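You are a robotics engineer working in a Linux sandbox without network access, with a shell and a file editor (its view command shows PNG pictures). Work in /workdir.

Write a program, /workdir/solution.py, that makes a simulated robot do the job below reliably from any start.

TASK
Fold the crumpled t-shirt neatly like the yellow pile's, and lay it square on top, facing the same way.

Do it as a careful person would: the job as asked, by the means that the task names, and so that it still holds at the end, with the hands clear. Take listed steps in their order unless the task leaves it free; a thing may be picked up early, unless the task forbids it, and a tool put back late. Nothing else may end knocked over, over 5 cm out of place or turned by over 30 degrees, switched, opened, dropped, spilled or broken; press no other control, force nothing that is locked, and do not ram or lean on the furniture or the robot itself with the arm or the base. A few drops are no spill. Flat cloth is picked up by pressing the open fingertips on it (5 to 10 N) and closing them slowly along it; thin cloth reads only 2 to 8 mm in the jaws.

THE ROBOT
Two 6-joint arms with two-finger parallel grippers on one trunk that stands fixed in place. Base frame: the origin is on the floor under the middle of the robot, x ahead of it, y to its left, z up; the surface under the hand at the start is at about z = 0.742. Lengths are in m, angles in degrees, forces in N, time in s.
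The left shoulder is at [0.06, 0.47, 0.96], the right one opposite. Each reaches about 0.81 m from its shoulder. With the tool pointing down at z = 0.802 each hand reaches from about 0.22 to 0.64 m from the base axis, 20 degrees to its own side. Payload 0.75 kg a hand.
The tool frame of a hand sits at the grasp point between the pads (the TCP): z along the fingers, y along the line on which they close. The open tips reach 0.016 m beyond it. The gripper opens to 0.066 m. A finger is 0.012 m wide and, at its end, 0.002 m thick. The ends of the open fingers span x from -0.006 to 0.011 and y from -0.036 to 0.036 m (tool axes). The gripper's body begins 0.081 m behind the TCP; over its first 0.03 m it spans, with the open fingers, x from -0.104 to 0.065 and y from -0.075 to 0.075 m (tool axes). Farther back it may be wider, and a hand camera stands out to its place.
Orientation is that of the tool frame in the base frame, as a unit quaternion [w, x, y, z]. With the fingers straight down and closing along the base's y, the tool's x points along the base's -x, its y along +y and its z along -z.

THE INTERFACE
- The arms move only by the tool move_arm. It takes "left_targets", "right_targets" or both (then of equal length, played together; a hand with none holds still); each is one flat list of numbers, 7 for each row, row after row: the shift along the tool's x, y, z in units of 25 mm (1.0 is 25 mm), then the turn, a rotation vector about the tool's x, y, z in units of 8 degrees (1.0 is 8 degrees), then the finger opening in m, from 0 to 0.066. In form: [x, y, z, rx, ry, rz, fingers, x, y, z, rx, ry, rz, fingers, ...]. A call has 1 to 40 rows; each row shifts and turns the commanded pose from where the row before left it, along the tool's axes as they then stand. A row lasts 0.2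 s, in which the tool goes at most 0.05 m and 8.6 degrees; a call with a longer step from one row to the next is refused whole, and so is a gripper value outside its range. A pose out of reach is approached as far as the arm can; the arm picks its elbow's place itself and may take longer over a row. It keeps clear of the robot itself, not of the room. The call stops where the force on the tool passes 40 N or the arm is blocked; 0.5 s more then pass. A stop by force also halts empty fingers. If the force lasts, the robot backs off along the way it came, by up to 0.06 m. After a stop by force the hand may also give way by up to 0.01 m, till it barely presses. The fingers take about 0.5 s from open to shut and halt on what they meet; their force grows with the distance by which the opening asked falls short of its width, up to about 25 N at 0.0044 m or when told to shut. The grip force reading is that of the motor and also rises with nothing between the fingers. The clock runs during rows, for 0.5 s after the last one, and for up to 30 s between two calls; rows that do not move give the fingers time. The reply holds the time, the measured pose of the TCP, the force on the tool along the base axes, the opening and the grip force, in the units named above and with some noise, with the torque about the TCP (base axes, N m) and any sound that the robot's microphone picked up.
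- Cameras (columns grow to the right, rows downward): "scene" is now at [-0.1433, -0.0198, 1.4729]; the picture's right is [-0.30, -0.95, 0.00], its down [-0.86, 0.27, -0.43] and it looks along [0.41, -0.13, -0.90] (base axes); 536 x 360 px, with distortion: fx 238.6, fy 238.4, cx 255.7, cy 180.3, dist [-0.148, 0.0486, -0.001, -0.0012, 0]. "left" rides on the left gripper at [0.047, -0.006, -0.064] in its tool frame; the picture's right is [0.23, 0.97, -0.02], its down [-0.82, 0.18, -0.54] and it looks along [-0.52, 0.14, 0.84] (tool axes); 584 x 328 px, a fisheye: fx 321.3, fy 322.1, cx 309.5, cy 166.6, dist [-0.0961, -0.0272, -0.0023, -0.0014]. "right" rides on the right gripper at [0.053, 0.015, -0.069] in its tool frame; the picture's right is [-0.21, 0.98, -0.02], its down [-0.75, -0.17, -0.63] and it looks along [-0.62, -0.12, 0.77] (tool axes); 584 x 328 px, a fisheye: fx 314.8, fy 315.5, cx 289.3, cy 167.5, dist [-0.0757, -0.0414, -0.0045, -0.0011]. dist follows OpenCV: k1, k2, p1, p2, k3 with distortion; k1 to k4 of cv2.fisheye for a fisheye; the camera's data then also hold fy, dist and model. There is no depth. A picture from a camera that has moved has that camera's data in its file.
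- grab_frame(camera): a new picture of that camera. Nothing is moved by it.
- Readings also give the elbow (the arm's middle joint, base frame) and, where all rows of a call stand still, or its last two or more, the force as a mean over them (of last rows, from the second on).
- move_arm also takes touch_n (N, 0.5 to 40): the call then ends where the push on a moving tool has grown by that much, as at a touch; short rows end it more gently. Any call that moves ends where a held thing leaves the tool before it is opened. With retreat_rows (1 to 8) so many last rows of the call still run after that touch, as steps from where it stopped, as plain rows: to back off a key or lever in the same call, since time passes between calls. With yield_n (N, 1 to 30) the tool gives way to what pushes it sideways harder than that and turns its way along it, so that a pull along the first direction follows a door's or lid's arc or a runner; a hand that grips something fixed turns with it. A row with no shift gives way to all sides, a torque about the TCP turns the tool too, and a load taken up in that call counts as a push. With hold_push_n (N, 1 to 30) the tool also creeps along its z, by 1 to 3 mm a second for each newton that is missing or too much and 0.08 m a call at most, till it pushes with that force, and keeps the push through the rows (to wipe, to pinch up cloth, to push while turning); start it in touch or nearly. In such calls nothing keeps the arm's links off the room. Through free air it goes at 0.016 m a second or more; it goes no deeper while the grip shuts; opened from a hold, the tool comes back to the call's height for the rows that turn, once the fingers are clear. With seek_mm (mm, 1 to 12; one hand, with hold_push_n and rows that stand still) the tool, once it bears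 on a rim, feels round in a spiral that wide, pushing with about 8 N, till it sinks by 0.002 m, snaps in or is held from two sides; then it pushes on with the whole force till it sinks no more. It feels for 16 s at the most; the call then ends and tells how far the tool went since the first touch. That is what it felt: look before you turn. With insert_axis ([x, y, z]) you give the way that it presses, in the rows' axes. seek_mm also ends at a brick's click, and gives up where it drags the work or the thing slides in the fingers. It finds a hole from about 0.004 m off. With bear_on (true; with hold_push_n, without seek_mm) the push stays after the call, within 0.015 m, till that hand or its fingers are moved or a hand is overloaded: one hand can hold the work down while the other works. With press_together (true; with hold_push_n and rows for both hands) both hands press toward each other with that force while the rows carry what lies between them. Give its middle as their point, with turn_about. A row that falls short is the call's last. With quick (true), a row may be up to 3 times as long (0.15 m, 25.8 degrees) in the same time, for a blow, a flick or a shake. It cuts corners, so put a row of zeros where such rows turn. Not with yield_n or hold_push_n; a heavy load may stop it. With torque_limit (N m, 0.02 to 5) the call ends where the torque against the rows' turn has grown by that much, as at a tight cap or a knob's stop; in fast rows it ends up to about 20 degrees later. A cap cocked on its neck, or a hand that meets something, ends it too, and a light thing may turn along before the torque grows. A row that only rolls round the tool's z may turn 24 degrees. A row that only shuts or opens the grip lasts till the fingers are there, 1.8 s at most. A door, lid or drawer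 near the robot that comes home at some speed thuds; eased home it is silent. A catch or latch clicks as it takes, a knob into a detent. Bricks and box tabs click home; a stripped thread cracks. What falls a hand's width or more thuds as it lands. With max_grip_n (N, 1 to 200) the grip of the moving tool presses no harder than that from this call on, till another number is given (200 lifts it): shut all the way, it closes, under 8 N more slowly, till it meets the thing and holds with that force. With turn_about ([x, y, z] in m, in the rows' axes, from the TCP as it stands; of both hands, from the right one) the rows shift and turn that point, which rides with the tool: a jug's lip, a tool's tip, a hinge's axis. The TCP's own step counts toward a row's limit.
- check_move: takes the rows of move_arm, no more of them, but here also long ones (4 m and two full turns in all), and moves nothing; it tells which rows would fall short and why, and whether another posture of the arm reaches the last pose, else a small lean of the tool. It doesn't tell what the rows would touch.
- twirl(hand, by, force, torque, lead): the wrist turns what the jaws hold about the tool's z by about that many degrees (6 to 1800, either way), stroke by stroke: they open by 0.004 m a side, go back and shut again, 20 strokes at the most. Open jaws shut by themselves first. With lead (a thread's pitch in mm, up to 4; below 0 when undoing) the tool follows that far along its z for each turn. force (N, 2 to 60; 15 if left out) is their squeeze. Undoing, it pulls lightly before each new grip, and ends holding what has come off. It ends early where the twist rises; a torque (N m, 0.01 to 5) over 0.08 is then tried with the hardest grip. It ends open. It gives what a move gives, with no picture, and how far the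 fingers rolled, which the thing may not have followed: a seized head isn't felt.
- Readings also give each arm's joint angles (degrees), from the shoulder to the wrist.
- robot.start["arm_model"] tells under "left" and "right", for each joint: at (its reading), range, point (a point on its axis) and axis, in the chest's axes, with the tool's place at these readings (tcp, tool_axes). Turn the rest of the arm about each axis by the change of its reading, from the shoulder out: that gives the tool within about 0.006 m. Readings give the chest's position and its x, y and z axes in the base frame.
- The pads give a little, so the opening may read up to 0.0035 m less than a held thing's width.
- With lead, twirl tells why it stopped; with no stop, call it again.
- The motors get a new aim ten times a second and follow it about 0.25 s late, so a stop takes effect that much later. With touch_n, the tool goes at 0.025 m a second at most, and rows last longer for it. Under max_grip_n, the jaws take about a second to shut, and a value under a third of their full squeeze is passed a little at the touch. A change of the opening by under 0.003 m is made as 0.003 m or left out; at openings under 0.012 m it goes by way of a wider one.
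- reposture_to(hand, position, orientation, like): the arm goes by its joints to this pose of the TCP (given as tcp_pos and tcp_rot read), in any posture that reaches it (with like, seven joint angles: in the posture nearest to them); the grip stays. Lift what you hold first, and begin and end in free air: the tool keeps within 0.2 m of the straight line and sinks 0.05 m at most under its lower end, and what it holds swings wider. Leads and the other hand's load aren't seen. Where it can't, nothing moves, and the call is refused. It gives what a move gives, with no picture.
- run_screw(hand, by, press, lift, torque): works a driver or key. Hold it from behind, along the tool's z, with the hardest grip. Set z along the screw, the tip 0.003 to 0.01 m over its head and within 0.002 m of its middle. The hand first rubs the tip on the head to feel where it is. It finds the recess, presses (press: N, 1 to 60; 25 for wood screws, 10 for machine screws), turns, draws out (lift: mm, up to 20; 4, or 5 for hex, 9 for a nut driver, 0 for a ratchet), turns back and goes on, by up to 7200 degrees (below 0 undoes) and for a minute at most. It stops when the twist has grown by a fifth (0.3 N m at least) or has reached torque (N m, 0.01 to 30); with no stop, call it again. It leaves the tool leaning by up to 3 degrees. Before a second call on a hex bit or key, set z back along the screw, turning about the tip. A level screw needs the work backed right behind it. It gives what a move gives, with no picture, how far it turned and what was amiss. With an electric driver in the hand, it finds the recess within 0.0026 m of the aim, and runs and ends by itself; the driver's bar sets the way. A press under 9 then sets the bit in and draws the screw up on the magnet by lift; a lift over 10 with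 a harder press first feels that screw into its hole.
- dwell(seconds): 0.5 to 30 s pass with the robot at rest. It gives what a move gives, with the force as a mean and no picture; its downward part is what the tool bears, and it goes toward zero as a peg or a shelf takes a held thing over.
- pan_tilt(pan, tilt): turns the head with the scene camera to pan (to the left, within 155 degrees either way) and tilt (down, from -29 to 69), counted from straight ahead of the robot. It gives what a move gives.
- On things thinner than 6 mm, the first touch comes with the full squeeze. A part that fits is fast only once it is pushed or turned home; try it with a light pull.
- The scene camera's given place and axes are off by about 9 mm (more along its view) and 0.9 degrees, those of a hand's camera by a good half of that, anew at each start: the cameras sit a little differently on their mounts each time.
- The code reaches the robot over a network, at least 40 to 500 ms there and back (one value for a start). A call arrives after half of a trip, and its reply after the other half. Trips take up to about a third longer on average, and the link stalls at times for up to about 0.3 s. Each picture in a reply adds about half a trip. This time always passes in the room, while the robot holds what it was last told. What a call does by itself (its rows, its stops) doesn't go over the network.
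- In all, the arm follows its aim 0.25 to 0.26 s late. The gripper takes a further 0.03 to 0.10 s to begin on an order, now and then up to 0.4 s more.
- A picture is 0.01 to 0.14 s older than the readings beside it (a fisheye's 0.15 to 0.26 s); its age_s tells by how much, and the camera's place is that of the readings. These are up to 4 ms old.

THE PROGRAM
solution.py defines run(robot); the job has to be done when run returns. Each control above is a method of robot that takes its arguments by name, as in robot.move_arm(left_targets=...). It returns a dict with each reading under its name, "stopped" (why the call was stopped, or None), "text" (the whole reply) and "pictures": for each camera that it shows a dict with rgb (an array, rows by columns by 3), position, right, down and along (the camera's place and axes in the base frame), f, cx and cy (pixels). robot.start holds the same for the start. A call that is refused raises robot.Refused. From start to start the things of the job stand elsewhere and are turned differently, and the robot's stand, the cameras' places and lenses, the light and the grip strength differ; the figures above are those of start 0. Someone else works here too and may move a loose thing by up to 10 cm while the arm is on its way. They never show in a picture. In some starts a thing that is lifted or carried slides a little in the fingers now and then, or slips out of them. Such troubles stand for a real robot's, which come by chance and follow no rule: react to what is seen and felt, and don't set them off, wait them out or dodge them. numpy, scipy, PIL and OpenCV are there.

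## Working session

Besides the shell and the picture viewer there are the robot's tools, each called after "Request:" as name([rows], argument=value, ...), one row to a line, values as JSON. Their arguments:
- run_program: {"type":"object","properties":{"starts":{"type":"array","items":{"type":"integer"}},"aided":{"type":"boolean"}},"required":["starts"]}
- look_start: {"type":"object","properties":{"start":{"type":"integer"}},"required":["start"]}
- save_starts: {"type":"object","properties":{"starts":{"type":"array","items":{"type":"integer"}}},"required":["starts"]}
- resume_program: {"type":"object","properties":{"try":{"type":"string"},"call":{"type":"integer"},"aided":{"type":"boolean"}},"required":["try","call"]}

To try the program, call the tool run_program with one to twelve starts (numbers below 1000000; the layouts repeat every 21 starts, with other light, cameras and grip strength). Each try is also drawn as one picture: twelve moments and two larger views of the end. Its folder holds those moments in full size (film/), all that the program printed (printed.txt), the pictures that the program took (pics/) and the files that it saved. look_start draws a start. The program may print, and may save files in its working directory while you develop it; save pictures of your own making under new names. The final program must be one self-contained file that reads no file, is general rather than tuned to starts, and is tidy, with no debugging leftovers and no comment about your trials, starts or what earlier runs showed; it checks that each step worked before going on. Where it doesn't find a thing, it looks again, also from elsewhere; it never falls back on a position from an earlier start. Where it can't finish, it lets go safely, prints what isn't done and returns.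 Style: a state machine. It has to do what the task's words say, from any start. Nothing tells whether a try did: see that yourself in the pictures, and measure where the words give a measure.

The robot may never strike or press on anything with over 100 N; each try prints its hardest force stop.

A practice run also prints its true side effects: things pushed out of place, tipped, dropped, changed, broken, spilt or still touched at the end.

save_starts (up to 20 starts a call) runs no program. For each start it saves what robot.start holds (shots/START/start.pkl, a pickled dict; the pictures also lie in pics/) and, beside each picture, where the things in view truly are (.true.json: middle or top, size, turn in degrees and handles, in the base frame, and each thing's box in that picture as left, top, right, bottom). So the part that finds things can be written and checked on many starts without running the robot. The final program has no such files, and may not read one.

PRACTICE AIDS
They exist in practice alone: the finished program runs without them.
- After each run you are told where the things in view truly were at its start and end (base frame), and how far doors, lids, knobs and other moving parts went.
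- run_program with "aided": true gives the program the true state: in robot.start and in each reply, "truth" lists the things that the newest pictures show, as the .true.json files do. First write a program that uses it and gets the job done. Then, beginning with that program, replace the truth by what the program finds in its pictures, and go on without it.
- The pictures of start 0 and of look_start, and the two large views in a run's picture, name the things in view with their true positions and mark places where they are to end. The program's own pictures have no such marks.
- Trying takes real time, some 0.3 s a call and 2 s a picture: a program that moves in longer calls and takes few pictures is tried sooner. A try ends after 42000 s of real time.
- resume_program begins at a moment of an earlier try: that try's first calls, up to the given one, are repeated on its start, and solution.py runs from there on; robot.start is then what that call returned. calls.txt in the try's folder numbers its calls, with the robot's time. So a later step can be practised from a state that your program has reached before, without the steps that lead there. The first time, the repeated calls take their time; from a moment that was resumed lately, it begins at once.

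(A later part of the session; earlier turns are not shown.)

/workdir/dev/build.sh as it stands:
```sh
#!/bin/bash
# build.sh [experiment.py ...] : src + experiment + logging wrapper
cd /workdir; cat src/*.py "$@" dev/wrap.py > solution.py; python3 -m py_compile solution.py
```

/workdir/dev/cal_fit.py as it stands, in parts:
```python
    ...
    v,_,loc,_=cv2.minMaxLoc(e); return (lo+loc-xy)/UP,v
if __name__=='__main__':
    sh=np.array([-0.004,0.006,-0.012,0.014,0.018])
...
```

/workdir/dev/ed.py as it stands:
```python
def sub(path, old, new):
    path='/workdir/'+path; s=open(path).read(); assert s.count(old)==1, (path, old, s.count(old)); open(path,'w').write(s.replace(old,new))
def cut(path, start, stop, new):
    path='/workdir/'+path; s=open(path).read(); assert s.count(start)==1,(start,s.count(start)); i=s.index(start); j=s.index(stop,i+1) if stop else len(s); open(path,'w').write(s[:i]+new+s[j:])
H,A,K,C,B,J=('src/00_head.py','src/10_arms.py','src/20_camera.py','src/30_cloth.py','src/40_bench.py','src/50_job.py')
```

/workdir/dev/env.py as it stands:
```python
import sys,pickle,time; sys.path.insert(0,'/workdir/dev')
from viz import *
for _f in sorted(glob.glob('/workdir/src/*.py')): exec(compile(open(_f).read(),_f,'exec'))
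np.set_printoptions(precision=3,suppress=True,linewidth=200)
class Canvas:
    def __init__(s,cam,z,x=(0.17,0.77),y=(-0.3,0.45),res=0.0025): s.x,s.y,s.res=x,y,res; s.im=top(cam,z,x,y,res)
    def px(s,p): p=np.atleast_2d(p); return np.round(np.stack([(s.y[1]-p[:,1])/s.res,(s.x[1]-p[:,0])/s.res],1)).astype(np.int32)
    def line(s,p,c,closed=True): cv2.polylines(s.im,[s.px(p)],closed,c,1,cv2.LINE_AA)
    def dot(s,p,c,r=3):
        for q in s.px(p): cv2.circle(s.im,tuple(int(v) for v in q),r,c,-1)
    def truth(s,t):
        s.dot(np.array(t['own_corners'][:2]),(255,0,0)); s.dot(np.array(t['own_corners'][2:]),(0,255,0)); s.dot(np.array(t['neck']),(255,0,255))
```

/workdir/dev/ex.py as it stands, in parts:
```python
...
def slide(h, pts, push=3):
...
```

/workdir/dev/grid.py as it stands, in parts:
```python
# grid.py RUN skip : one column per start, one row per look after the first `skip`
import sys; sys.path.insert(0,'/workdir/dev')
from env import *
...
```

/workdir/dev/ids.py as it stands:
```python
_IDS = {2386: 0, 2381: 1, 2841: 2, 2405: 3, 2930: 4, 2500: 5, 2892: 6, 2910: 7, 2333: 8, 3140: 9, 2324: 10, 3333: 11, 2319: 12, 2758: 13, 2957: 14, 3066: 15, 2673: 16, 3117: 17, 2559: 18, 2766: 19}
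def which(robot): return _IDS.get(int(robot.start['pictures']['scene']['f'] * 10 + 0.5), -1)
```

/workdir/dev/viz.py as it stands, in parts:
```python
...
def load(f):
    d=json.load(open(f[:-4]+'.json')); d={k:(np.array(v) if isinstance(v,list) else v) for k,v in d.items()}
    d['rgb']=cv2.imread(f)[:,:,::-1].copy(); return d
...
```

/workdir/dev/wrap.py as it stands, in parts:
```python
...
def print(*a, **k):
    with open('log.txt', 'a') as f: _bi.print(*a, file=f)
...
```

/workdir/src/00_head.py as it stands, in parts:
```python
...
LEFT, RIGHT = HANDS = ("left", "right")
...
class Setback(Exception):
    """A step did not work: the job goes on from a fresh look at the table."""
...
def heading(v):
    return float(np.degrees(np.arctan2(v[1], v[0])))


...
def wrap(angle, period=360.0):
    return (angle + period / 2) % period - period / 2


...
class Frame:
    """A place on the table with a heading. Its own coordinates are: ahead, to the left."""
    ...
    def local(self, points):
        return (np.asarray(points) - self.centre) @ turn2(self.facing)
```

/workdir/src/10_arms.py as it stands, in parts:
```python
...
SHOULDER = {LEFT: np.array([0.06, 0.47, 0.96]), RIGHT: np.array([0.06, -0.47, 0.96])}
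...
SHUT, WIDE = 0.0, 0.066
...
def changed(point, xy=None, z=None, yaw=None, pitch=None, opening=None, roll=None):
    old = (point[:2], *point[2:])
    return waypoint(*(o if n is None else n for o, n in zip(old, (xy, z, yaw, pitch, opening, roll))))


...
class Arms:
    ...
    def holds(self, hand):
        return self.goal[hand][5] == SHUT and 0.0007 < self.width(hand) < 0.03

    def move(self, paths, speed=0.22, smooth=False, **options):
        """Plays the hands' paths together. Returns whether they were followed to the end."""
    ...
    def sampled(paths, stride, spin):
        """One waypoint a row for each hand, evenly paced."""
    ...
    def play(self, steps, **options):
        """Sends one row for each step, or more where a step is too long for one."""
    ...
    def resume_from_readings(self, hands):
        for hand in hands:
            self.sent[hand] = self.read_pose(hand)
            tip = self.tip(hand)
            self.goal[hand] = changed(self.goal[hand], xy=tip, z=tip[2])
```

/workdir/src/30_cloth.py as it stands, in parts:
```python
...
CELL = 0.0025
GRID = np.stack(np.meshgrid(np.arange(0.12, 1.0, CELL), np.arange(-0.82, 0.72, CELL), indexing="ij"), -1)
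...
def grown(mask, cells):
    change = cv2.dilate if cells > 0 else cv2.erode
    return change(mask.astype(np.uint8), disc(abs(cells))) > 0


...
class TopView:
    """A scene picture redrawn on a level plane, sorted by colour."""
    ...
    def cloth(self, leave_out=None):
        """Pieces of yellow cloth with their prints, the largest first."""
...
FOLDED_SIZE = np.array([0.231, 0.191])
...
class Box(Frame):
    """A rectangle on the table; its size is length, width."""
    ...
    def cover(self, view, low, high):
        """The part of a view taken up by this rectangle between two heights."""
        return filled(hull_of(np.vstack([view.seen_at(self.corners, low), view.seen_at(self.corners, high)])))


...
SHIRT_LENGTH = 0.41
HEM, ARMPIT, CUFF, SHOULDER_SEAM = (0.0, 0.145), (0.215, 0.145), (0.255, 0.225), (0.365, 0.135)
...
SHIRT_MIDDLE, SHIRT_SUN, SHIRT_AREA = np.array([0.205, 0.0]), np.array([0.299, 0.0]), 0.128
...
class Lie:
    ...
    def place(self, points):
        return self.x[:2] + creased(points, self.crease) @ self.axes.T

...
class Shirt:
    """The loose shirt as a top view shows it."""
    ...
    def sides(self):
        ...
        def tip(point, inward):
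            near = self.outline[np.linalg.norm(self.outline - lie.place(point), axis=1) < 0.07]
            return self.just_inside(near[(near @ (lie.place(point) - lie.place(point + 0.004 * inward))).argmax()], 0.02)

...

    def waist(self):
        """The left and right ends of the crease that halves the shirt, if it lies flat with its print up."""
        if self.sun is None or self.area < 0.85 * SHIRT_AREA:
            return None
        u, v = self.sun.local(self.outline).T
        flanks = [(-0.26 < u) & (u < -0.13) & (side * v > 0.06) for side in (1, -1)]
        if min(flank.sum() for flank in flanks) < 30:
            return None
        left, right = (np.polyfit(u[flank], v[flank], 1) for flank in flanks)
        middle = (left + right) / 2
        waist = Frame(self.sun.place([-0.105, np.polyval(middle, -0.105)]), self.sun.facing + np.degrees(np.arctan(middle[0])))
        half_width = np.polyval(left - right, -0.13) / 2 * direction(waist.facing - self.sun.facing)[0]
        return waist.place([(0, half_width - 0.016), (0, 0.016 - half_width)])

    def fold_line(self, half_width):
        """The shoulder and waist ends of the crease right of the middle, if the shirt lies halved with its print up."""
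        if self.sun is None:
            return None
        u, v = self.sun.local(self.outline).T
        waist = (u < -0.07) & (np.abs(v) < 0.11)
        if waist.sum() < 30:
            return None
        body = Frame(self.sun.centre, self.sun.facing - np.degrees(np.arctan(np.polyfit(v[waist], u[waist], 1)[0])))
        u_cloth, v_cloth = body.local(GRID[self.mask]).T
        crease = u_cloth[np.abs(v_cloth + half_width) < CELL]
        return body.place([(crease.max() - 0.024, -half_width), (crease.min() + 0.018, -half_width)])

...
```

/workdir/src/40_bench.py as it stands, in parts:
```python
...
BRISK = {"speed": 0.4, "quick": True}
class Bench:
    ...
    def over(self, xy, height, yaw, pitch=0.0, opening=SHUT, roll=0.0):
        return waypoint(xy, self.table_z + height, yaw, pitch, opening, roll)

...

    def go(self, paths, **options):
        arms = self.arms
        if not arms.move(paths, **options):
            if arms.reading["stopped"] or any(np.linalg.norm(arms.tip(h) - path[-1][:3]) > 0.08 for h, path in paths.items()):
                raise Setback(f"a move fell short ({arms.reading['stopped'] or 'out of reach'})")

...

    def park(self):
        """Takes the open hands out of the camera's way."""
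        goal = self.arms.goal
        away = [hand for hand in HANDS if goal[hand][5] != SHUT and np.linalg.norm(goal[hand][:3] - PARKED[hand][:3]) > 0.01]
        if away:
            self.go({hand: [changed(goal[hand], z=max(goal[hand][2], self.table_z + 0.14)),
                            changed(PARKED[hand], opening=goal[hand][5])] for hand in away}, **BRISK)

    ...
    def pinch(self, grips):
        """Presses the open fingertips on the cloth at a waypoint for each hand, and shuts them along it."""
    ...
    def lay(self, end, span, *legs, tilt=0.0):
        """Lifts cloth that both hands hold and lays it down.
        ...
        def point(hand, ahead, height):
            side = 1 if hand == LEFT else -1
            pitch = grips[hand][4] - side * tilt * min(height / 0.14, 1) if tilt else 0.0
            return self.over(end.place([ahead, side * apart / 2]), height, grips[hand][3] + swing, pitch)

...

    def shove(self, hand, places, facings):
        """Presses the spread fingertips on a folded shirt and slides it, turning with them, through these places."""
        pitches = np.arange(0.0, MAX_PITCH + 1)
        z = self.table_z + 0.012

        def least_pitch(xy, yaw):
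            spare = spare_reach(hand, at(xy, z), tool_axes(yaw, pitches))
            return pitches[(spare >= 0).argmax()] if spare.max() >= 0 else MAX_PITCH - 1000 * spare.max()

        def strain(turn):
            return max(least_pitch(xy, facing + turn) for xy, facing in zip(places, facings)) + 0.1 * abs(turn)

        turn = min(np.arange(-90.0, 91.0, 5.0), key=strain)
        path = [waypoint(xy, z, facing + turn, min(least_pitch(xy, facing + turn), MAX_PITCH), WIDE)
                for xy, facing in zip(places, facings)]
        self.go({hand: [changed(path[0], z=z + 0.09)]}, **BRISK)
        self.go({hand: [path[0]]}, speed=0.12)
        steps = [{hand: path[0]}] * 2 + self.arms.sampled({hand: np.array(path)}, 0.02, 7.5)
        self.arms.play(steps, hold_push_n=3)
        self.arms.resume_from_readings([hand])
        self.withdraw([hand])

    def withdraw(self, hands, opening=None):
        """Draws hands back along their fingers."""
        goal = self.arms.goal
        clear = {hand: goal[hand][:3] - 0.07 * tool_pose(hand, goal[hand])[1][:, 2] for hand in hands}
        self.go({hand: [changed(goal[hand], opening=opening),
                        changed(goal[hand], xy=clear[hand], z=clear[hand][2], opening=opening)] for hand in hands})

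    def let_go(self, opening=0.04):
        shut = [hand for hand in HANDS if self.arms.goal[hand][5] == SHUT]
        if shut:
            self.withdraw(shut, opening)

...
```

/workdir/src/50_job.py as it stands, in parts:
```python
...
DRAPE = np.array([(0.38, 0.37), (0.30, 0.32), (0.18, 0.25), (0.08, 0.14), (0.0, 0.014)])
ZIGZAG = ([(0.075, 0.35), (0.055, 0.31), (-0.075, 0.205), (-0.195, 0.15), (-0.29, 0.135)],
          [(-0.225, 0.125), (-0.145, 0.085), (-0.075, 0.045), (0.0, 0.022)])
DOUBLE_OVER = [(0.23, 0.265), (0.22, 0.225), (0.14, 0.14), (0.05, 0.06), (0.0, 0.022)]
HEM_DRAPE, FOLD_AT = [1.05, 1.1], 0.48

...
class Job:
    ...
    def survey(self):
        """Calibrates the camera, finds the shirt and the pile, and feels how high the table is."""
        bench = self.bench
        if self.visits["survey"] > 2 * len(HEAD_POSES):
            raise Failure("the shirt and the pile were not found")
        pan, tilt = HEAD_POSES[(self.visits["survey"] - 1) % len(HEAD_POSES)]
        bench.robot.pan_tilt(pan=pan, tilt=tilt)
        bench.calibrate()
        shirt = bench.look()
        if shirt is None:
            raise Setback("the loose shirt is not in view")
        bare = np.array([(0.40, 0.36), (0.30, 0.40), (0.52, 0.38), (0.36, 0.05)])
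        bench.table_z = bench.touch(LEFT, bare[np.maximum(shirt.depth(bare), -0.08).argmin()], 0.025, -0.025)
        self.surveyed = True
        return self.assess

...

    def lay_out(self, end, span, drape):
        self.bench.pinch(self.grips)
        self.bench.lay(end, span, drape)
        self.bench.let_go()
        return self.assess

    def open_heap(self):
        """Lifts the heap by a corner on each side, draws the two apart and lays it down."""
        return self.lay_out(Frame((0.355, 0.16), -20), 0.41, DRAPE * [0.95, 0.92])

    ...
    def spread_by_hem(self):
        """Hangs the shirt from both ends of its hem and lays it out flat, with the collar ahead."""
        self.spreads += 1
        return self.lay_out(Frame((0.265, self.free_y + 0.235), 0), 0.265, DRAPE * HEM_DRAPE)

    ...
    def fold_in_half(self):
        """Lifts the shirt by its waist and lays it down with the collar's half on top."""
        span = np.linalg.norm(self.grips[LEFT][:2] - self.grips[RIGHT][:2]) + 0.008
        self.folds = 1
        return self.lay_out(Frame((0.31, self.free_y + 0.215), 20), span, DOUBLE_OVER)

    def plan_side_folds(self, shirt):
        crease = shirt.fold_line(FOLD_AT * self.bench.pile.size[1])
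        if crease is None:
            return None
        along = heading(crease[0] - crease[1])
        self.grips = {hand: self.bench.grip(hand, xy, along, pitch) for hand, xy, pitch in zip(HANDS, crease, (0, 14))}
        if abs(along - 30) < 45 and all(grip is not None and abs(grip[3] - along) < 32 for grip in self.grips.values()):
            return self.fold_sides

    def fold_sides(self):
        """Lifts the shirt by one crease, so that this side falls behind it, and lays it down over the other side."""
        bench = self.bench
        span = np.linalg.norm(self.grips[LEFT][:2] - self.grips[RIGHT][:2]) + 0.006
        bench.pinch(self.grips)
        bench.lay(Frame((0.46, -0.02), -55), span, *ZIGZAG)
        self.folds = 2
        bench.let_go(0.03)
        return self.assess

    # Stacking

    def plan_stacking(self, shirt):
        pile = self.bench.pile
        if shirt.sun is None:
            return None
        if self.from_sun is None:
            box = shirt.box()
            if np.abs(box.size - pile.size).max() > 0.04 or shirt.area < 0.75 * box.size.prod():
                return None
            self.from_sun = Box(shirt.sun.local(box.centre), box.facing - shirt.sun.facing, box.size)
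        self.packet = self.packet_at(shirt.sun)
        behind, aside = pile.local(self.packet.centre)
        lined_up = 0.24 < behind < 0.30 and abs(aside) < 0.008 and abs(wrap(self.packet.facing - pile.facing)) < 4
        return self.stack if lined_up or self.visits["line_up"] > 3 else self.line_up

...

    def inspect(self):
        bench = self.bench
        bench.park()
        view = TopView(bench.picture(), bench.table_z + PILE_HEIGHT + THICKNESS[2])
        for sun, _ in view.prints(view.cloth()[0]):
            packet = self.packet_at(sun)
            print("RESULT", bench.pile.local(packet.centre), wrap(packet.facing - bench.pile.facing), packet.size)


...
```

View /workdir/m1.png

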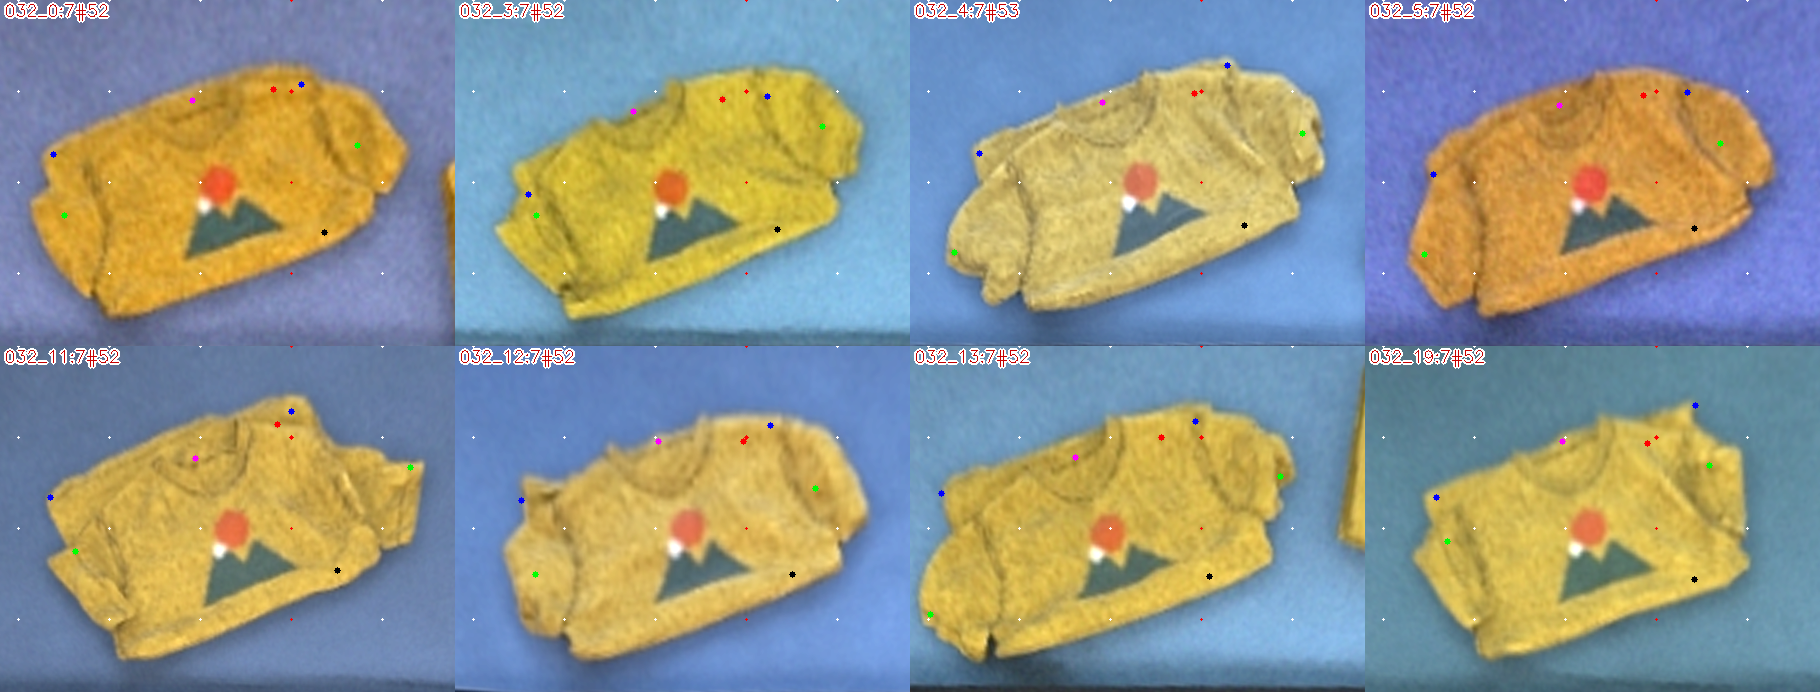

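```bash
cd /workdir
cat > /tmp/e.py <<'EOF'
import sys; sys.path.insert(0,'/workdir/dev')
from ed import *
cut(C,"    def waist(","    def fold_line(",'''    def waist(self):
        """The left and right ends of the crease that halves the shirt, if it lies flat with its print up."""
        if self.sun is None or self.area < 0.85 * SHIRT_AREA:
            return None
        hems = np.array([self.outline[(self.sun.local(self.outline) @ [-1, side]).argmax()] for side in (1, -1)])
        body = Frame(hems.mean(0), heading(hems[0] - hems[1]) - 90)
        u, v = body.local(GRID[self.mask]).T
        below_sleeves = v[np.abs(u - 0.36 * u.max()) < CELL]
        left, right = below_sleeves.max(), below_sleeves.min()
        print("FLAT", np.array([u.max(), np.linalg.norm(hems[0] - hems[1]), left, right]), body.local(self.sun.centre), round(self.area, 3))
        if abs(u.max() - SHIRT_LENGTH) > 0.035 or left - right < 1.85 * HEM[1] or abs(body.local(self.sun.centre)[1]) > 0.035:
            return None
        return body.place([(u.max() / 2, left - 0.018), (u.max() / 2, right + 0.018)])

''')
sub(C,"(crease.max() - 0.024, -half_width), (crease.min() + 0.018, -half_width)","(crease.max() - 0.032, -half_width), (crease.min() + 0.02, -half_width)")
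sub(C,".argmax()], 0.02)",".argmax()], 0.027)")
cut(B,"    def go(self","    def park(",'''    def go(self, paths, leeway=0.0, **options):
        """Follows the paths; leeway is how far short of their ends the arms' reach may leave the hands."""
        arms = self.arms
        if not arms.move(paths, **options):
            short = max(np.linalg.norm(arms.tip(hand) - path[-1][:3]) for hand, path in paths.items())
            if arms.reading["stopped"] or short > leeway:
                raise Setback(f"a move fell short ({arms.reading['stopped'] or 'out of reach'})")

    def carry(self, paths, speed=0.15):
        self.go(paths, leeway=0.07, speed=speed, smooth=True)
        if not all(self.arms.holds(hand) for hand in paths):
            raise Setback("the cloth slipped out of the fingers")

''')
cut(B,"    def shove(","    def withdraw(",'''    def slide(self, start, end):
        """Presses both hands' fingertips on a folded shirt and slides it from one frame to another."""
        turn = wrap(end.facing - start.facing)
        frames = [Frame(start.centre + t * (end.centre - start.centre), (t - 0.5) * turn) for t in np.linspace(0, 1, 7)]
        paths = {hand: np.array([self.over(frame.place([0, side * 0.055]), 0.012, frame.facing - side * 65, 30, 0.016)
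                                 for frame in frames]) for hand, side in zip(HANDS, (1, -1))}
        first = {hand: path[0] for hand, path in paths.items()}
        self.go({hand: [changed(point, z=point[2] + 0.09)] for hand, point in first.items()}, **BRISK)
        self.go({hand: [point] for hand, point in first.items()}, speed=0.12)
        self.arms.play([first] * 2 + self.arms.sampled(paths, 0.016, 6), hold_push_n=3)
        self.arms.resume_from_readings(HANDS)
        self.withdraw(HANDS)

''')
sub(J,"Frame((0.265, self.free_y + 0.235), 0), 0.265, DRAPE * HEM_DRAPE)","Frame((0.295, self.free_y + 0.31), -15), 0.268, LONG_DRAPE)")
sub(J,"HEM_DRAPE, FOLD_AT = [1.05, 1.1], 0.48","LONG_DRAPE = [(0.425, 0.46), (0.42, 0.39), (0.23, 0.26), (0.11, 0.14), (0.025, 0.03), (0.0, 0.014)]\nFOLD_AT, Z_OPENING = 0.48, 0.045")
cut(J,"ZIGZAG = (","DOUBLE_OVER =",'''ZIGZAG = ([(-0.02, 0.35), (-0.04, 0.31), (-0.14, 0.225), (-0.23, 0.18), (-0.31, 0.165)],
          [(-0.235, 0.145), (-0.15, 0.10), (-0.075, 0.055), (0.0, 0.028)])
''')
sub(J,'''        span = np.linalg.norm(self.grips[LEFT][:2] - self.grips[RIGHT][:2]) + 0.008
        self.folds = 1
        return self.lay_out(Frame((0.31, self.free_y + 0.215), 20), span, DOUBLE_OVER)
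''','''        span = np.linalg.norm(self.grips[LEFT][:2] - self.grips[RIGHT][:2]) + 0.008
        return self.lay_out(Frame((0.31, 0.125), 20), span, DOUBLE_OVER, folds=1)
''')
cut(J,"    def lay_out(","    def open_heap(",'''    def lay_out(self, end, span, *legs, folds=0):
        self.bench.pinch(self.grips)
        self.folds = 0
        self.bench.lay(end, span, *legs)
        self.folds = folds
        self.bench.let_go(0.03 if folds else 0.04)
        return self.assess

''')
cut(J,'''        bench = self.bench
        span = np.linalg.norm(self.grips[LEFT][:2] - self.grips[RIGHT][:2]) + 0.006''',"    # Stacking",'''        span = np.linalg.norm(self.grips[LEFT][:2] - self.grips[RIGHT][:2]) + 0.006
        return self.lay_out(Frame((0.51, 0.02), -48), span, *ZIGZAG, folds=2)

''')
sub(J,"self.bench.grip(hand, xy, along, pitch) for hand, xy, pitch in zip(HANDS, crease, (0, 14))","self.bench.grip(hand, xy, along, pitch, Z_OPENING) for hand, xy, pitch in zip(HANDS, crease, (0, 18))")
cut(J,"        behind, aside = pile.local","    def inspect(",'''        ahead, beside = pile.local(self.packet.centre)
        lined_up = beside > 0.22 and abs(ahead) < 0.012 and abs(wrap(self.packet.facing - pile.facing)) < 5
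        return self.stack if lined_up or self.visits["line_up"] > 2 else self.line_up

    def packet_at(self, sun):
        return Box(sun.place(self.from_sun.centre), wrap(sun.facing + self.from_sun.facing), self.from_sun.size)

    def line_up(self):
        """Slides the folded shirt until it lies beside the pile, facing the same way."""
        pile = self.bench.pile
        places = pile.place([(0, beside) for beside in np.arange(0.25, 0.6, 0.01)])
        centre = places[np.maximum(np.linalg.norm(places - SHOULDER[LEFT][:2], axis=1), 0.64).argmin()]
        self.bench.slide(self.packet, Frame(np.maximum(centre, [0.32, -1]), pile.facing))
        return self.assess

    def stack(self):
        """Lifts the crease next to the pile and draws the shirt up onto it."""
        bench, pile = self.bench, self.bench.pile
        edge = -self.packet.size[1] / 2
        grip = bench.over(self.packet.place([0, edge + 0.017]), 0, pile.facing, opening=WIDE)
        bench.pinch({RIGHT: grip})
        end = edge + 0.022
        path = [(grip[:2], 0.04, 10), (grip[:2], 0.11, 30), (pile.place([0, 0.08]), 0.125, 30),
                (pile.place([0, end + 0.045]), 0.125, 20), (pile.place([0, end + 0.015]), 0.095, 15), (pile.place([0, end]), 0.065, 15)]
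        bench.carry({RIGHT: [bench.over(xy, height, pile.facing, roll=roll) for xy, height, roll in path]}, speed=0.12)
        bench.let_go(0.035)
        return self.inspect

''')
EOF
python3 /tmp/e.py && cat > dev/x1.py <<'EOF'
LIMITS = dict(draw_out=0, spread=0, spread_by_hem=3, fold_sides=2, fold_in_half=2, recover=3, open_heap=1)
_r0 = run
def run(robot):
    global Z_OPENING
    s = which(robot)
    if s in (0, 2, 4, 7, 11, 13): ZIGZAG[0][-1] = (-0.335, 0.165)
    if s in (0, 1, 4, 5, 11, 12): Z_OPENING = 0.055
    _r0(robot)
EOF
dev/build.sh dev/ids.py dev/x1.py; python3 dev/mock.py 032_11:3 032_4:5 032_11:7 032_11:9 032_11:9 032_11:9 032_11:9 032_11:9 | grep -v "^  *$" | cut -c1-150 | grep -v "^  "
```

```text
STATE assess call 0 wall 0
STATE spread_by_hem call 2 wall 1
STATE assess call 9 wall 1
STATE spread_by_hem call 11 wall 2
STATE assess call 18 wall 2
STATE draw_out call 20 wall 3
The shirt is not folded on the pile: dev limit draw_out.
```

```bash
cd /workdir && cat > dev/t11.py <<'EOF'
# t11.py RUN_s:ev ... : shirt objects for quick checks (import sh_of)
import sys; sys.path.insert(0,'/workdir/dev')
from env import *
def sh_of(a,dz=0.006):
    r,i=a.split(':'); e=pickle.load(open(f'/workdir/runs/{r.replace("_","_start")}/ev.pkl','rb'))[int(i)]
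    v=TopView(e['cam'],e['zt']+dz); P=Box(*e['pile'][:2],FOLDED_SIZE)
    return Shirt(v,v.cloth(grown(P.cover(v,e['zt'],e['zt']+0.04),2))[0]),e
if __name__=='__main__':
    for a in sys.argv[1:]:
        sh,e=sh_of(a); print(a,round(sh.area,4),sh.sun is not None,sh.waist() is not None)
EOF
python3 dev/t11.py 032_{0,3,4,5,7,8,11,12,13,19}:5 032_{1,2}:7; python3 dev/t11.py 032_{0,3,4,5,11,12,13,19}:7
```

```text
FLAT [ 0.386  0.308  0.155 -0.157] [ 0.286 -0.007] 0.129
032_0:5 0.1289 True True
FLAT [ 0.359  0.303  0.15  -0.16 ] [ 0.274 -0.011] 0.121
032_3:5 0.1214 True False
FLAT [ 0.381  0.305  0.151 -0.156] [ 0.281 -0.015] 0.129
032_4:5 0.1293 True True
FLAT [ 0.37   0.306  0.148 -0.158] [ 0.268 -0.012] 0.126
032_5:5 0.1261 True False
FLAT [ 0.374  0.305  0.148 -0.165] [ 0.267 -0.016] 0.13
032_7:5 0.1296 True False
FLAT [ 0.363  0.305  0.157 -0.158] [ 0.269 -0.001] 0.12
032_8:5 0.1199 True False
FLAT [ 0.388  0.303  0.141 -0.162] [ 0.285 -0.038] 0.117
032_11:5 0.1168 True False
FLAT [ 0.372  0.295  0.142 -0.156] [ 0.28  -0.019] 0.122
032_12:5 0.1217 True False
FLAT [ 0.387  0.303  0.152 -0.159] [ 0.277 -0.003] 0.132
032_13:5 0.1323 True True
FLAT [ 0.36   0.313  0.145 -0.16 ] [ 0.269 -0.013] 0.113
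032_19:5 0.113 True False
FLAT [ 0.368  0.307  0.154 -0.166] [ 0.266 -0.009] 0.129
032_1:7 0.1288 True False
FLAT [ 0.38   0.29   0.14  -0.163] [ 0.28  -0.025] 0.127
032_2:7 0.1271 True True
032_0:7 0.0778 True False
032_3:7 0.0714 True False
032_4:7 0.0752 True False
032_5:7 0.0738 True False
032_11:7 0.0769 True False
032_12:7 0.0726 True False
032_13:7 0.0783 True False
032_19:7 0.0692 True False
```

```bash
cd /workdir && sed -i 's/abs(u.max() - SHIRT_LENGTH) > 0.035/abs(u.max() - SHIRT_LENGTH) > 0.045/' src/30_cloth.py && dev/build.sh dev/ids.py dev/x1.py; python3 dev/mock.py 032_3:3 032_13:5 032_3:7 032_3:9 032_3:9 032_3:9 032_3:9 032_3:9 | grep -v "^  *$" | cut -c1-70 | grep -v "^  "; sed -n '/STATE fold_sides/,$p' /tmp/mock/log.txt | cut -c1-62 | grep -v "^  #" | head -42
```

```text
STATE assess call 0 wall 0
STATE spread_by_hem call 2 wall 1
STATE assess call 9 wall 1
FLAT [ 0.398  0.318  0.154 -0.176] [ 0.283 -0.016] 0.145
STATE fold_in_half call 11 wall 1
STATE assess call 18 wall 1
STATE fold_sides call 20 wall 2
STATE assess call 28 wall 2
BOX [0.403 0.032] 38.4 [0.224 0.153] sun [0.021 0.003] fill 0.816
STATE line_up call 30 wall 2
STATE assess call 34 wall 2
STATE line_up call 36 wall 2
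STATE assess call 40 wall 2
STATE line_up call 42 wall 2
STATE assess call 46 wall 3
STATE stack call 48 wall 3
STATE inspect call 54 wall 3
RESULT [-0.046  0.007] 7.031663738986907 [0.224 0.153]

STATE fold_sides call 20 wall 2
  pinch {'left': array([ 0.484,  0.023,  0.738,  2.994, 18.   
       l goal [ 0.484  0.023  0.838  2.994 18.   ] err [0. 0. 
       r goal [ 0.35  -0.033  0.838 22.994 18.   ] err [-0.  0
       l goal [ 0.484  0.023  0.768  2.994 18.   ] err [0. 0. 
       r goal [ 0.35  -0.033  0.768 22.994 18.   ] err [-0.  0
       l goal [ 0.482  0.025  0.741  2.994 18.   ] err [0. 0. 
       r goal [ 0.349 -0.036  0.741 22.994 18.   ] err [-0.  0
       l goal [ 0.482  0.025  0.741  2.994 18.   ] err [0. 0. 
       r goal [ 0.349 -0.036  0.741 22.994 18.   ] err [-0.  0
       l goal [ 0.553  0.085  1.088 20.255  0.   ] err [0. 0. 
       r goal [ 0.441 -0.016  1.088 40.255  0.   ] err [0. 0. 
       l goal [ 0.342  0.319  0.903 20.255  0.   ] err [0. 0. 
       r goal [ 0.23   0.218  0.903 40.255  0.   ] err [ 0. -0
       l goal [ 0.566  0.071  0.766 20.255  0.   ] err [0. 0. 
       r goal [ 0.454 -0.031  0.766 40.255  0.   ] err [0. 0. 
       l goal [ 0.55   0.083  0.833 20.255  0.   ] err [0. 0. 
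       r goal [ 0.453 -0.032  0.836 40.255  0.   ] err [0. 0. 
STATE assess call 28 wall 2
       l goal [0.27 0.52 1.04 0.   0.  ] err [-0.  0.  0.] F [
       r goal [ 0.27 -0.6   1.06  0.    0.  ] err [-0.  0.  0.
  picture 6 call #30 look/_bp2
BOX [0.403 0.032] 38.4 [0.224 0.153] sun [0.021 0.003] fill 0.
STATE line_up call 30 wall 2
       l goal [  0.386   0.084   0.84  -46.81   30.   ] err [-
       r goal [ 0.42 -0.02  0.84 83.19 30.  ] err [0. 0. 0.] F
       l goal [  0.386   0.084   0.75  -46.81   30.   ] err [-
       r goal [ 0.42 -0.02  0.75 83.19 30.  ] err [0. 0. 0.] F
       l goal [  0.542   0.09    0.75  -83.19   30.   ] err [-
       r goal [ 0.507 -0.014  0.75  46.81  30.   ] err [0. 0. 
       l goal [  0.538   0.125   0.81  -83.19   30.   ] err [0
       r goal [ 0.483 -0.04   0.81  46.81  30.   ] err [ 0. -0
STATE assess call 34 wall 2
       l goal [0.27 0.52 1.04 0.   0.  ] err [0. 0. 0.] F [0.6
       r goal [ 0.27 -0.6   1.06  0.    0.  ] err [ 0. -0.  0.
  picture 7 call #36 look/_bp2
STATE line_up call 36 wall 2
       l goal [  0.386   0.084   0.84  -46.81   30.   ] err [-
       r goal [ 0.42 -0.02  0.84 83.19 30.  ] err [0. 0. 0.] F
       l goal [  0.386   0.084   0.75  -46.81   30.   ] err [-
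       r goal [ 0.42 -0.02  0.75 83.19 30.  ] err [0. 0. 0.] F
       l goal [  0.542   0.09    0.75  -83.19   30.   ] err [-
```

```bash
cd /workdir && ls && wc -l src/*.py solution.py
```

```text
__pycache__
dev
m1.png
m2.png
old
pics
runs
shots
solution.py
src
start0
    62 src/00_head.py
   169 src/10_arms.py
    72 src/20_camera.py
   361 src/30_cloth.py
   186 src/40_bench.py
   243 src/50_job.py
  1175 solution.py
  2268 total
```

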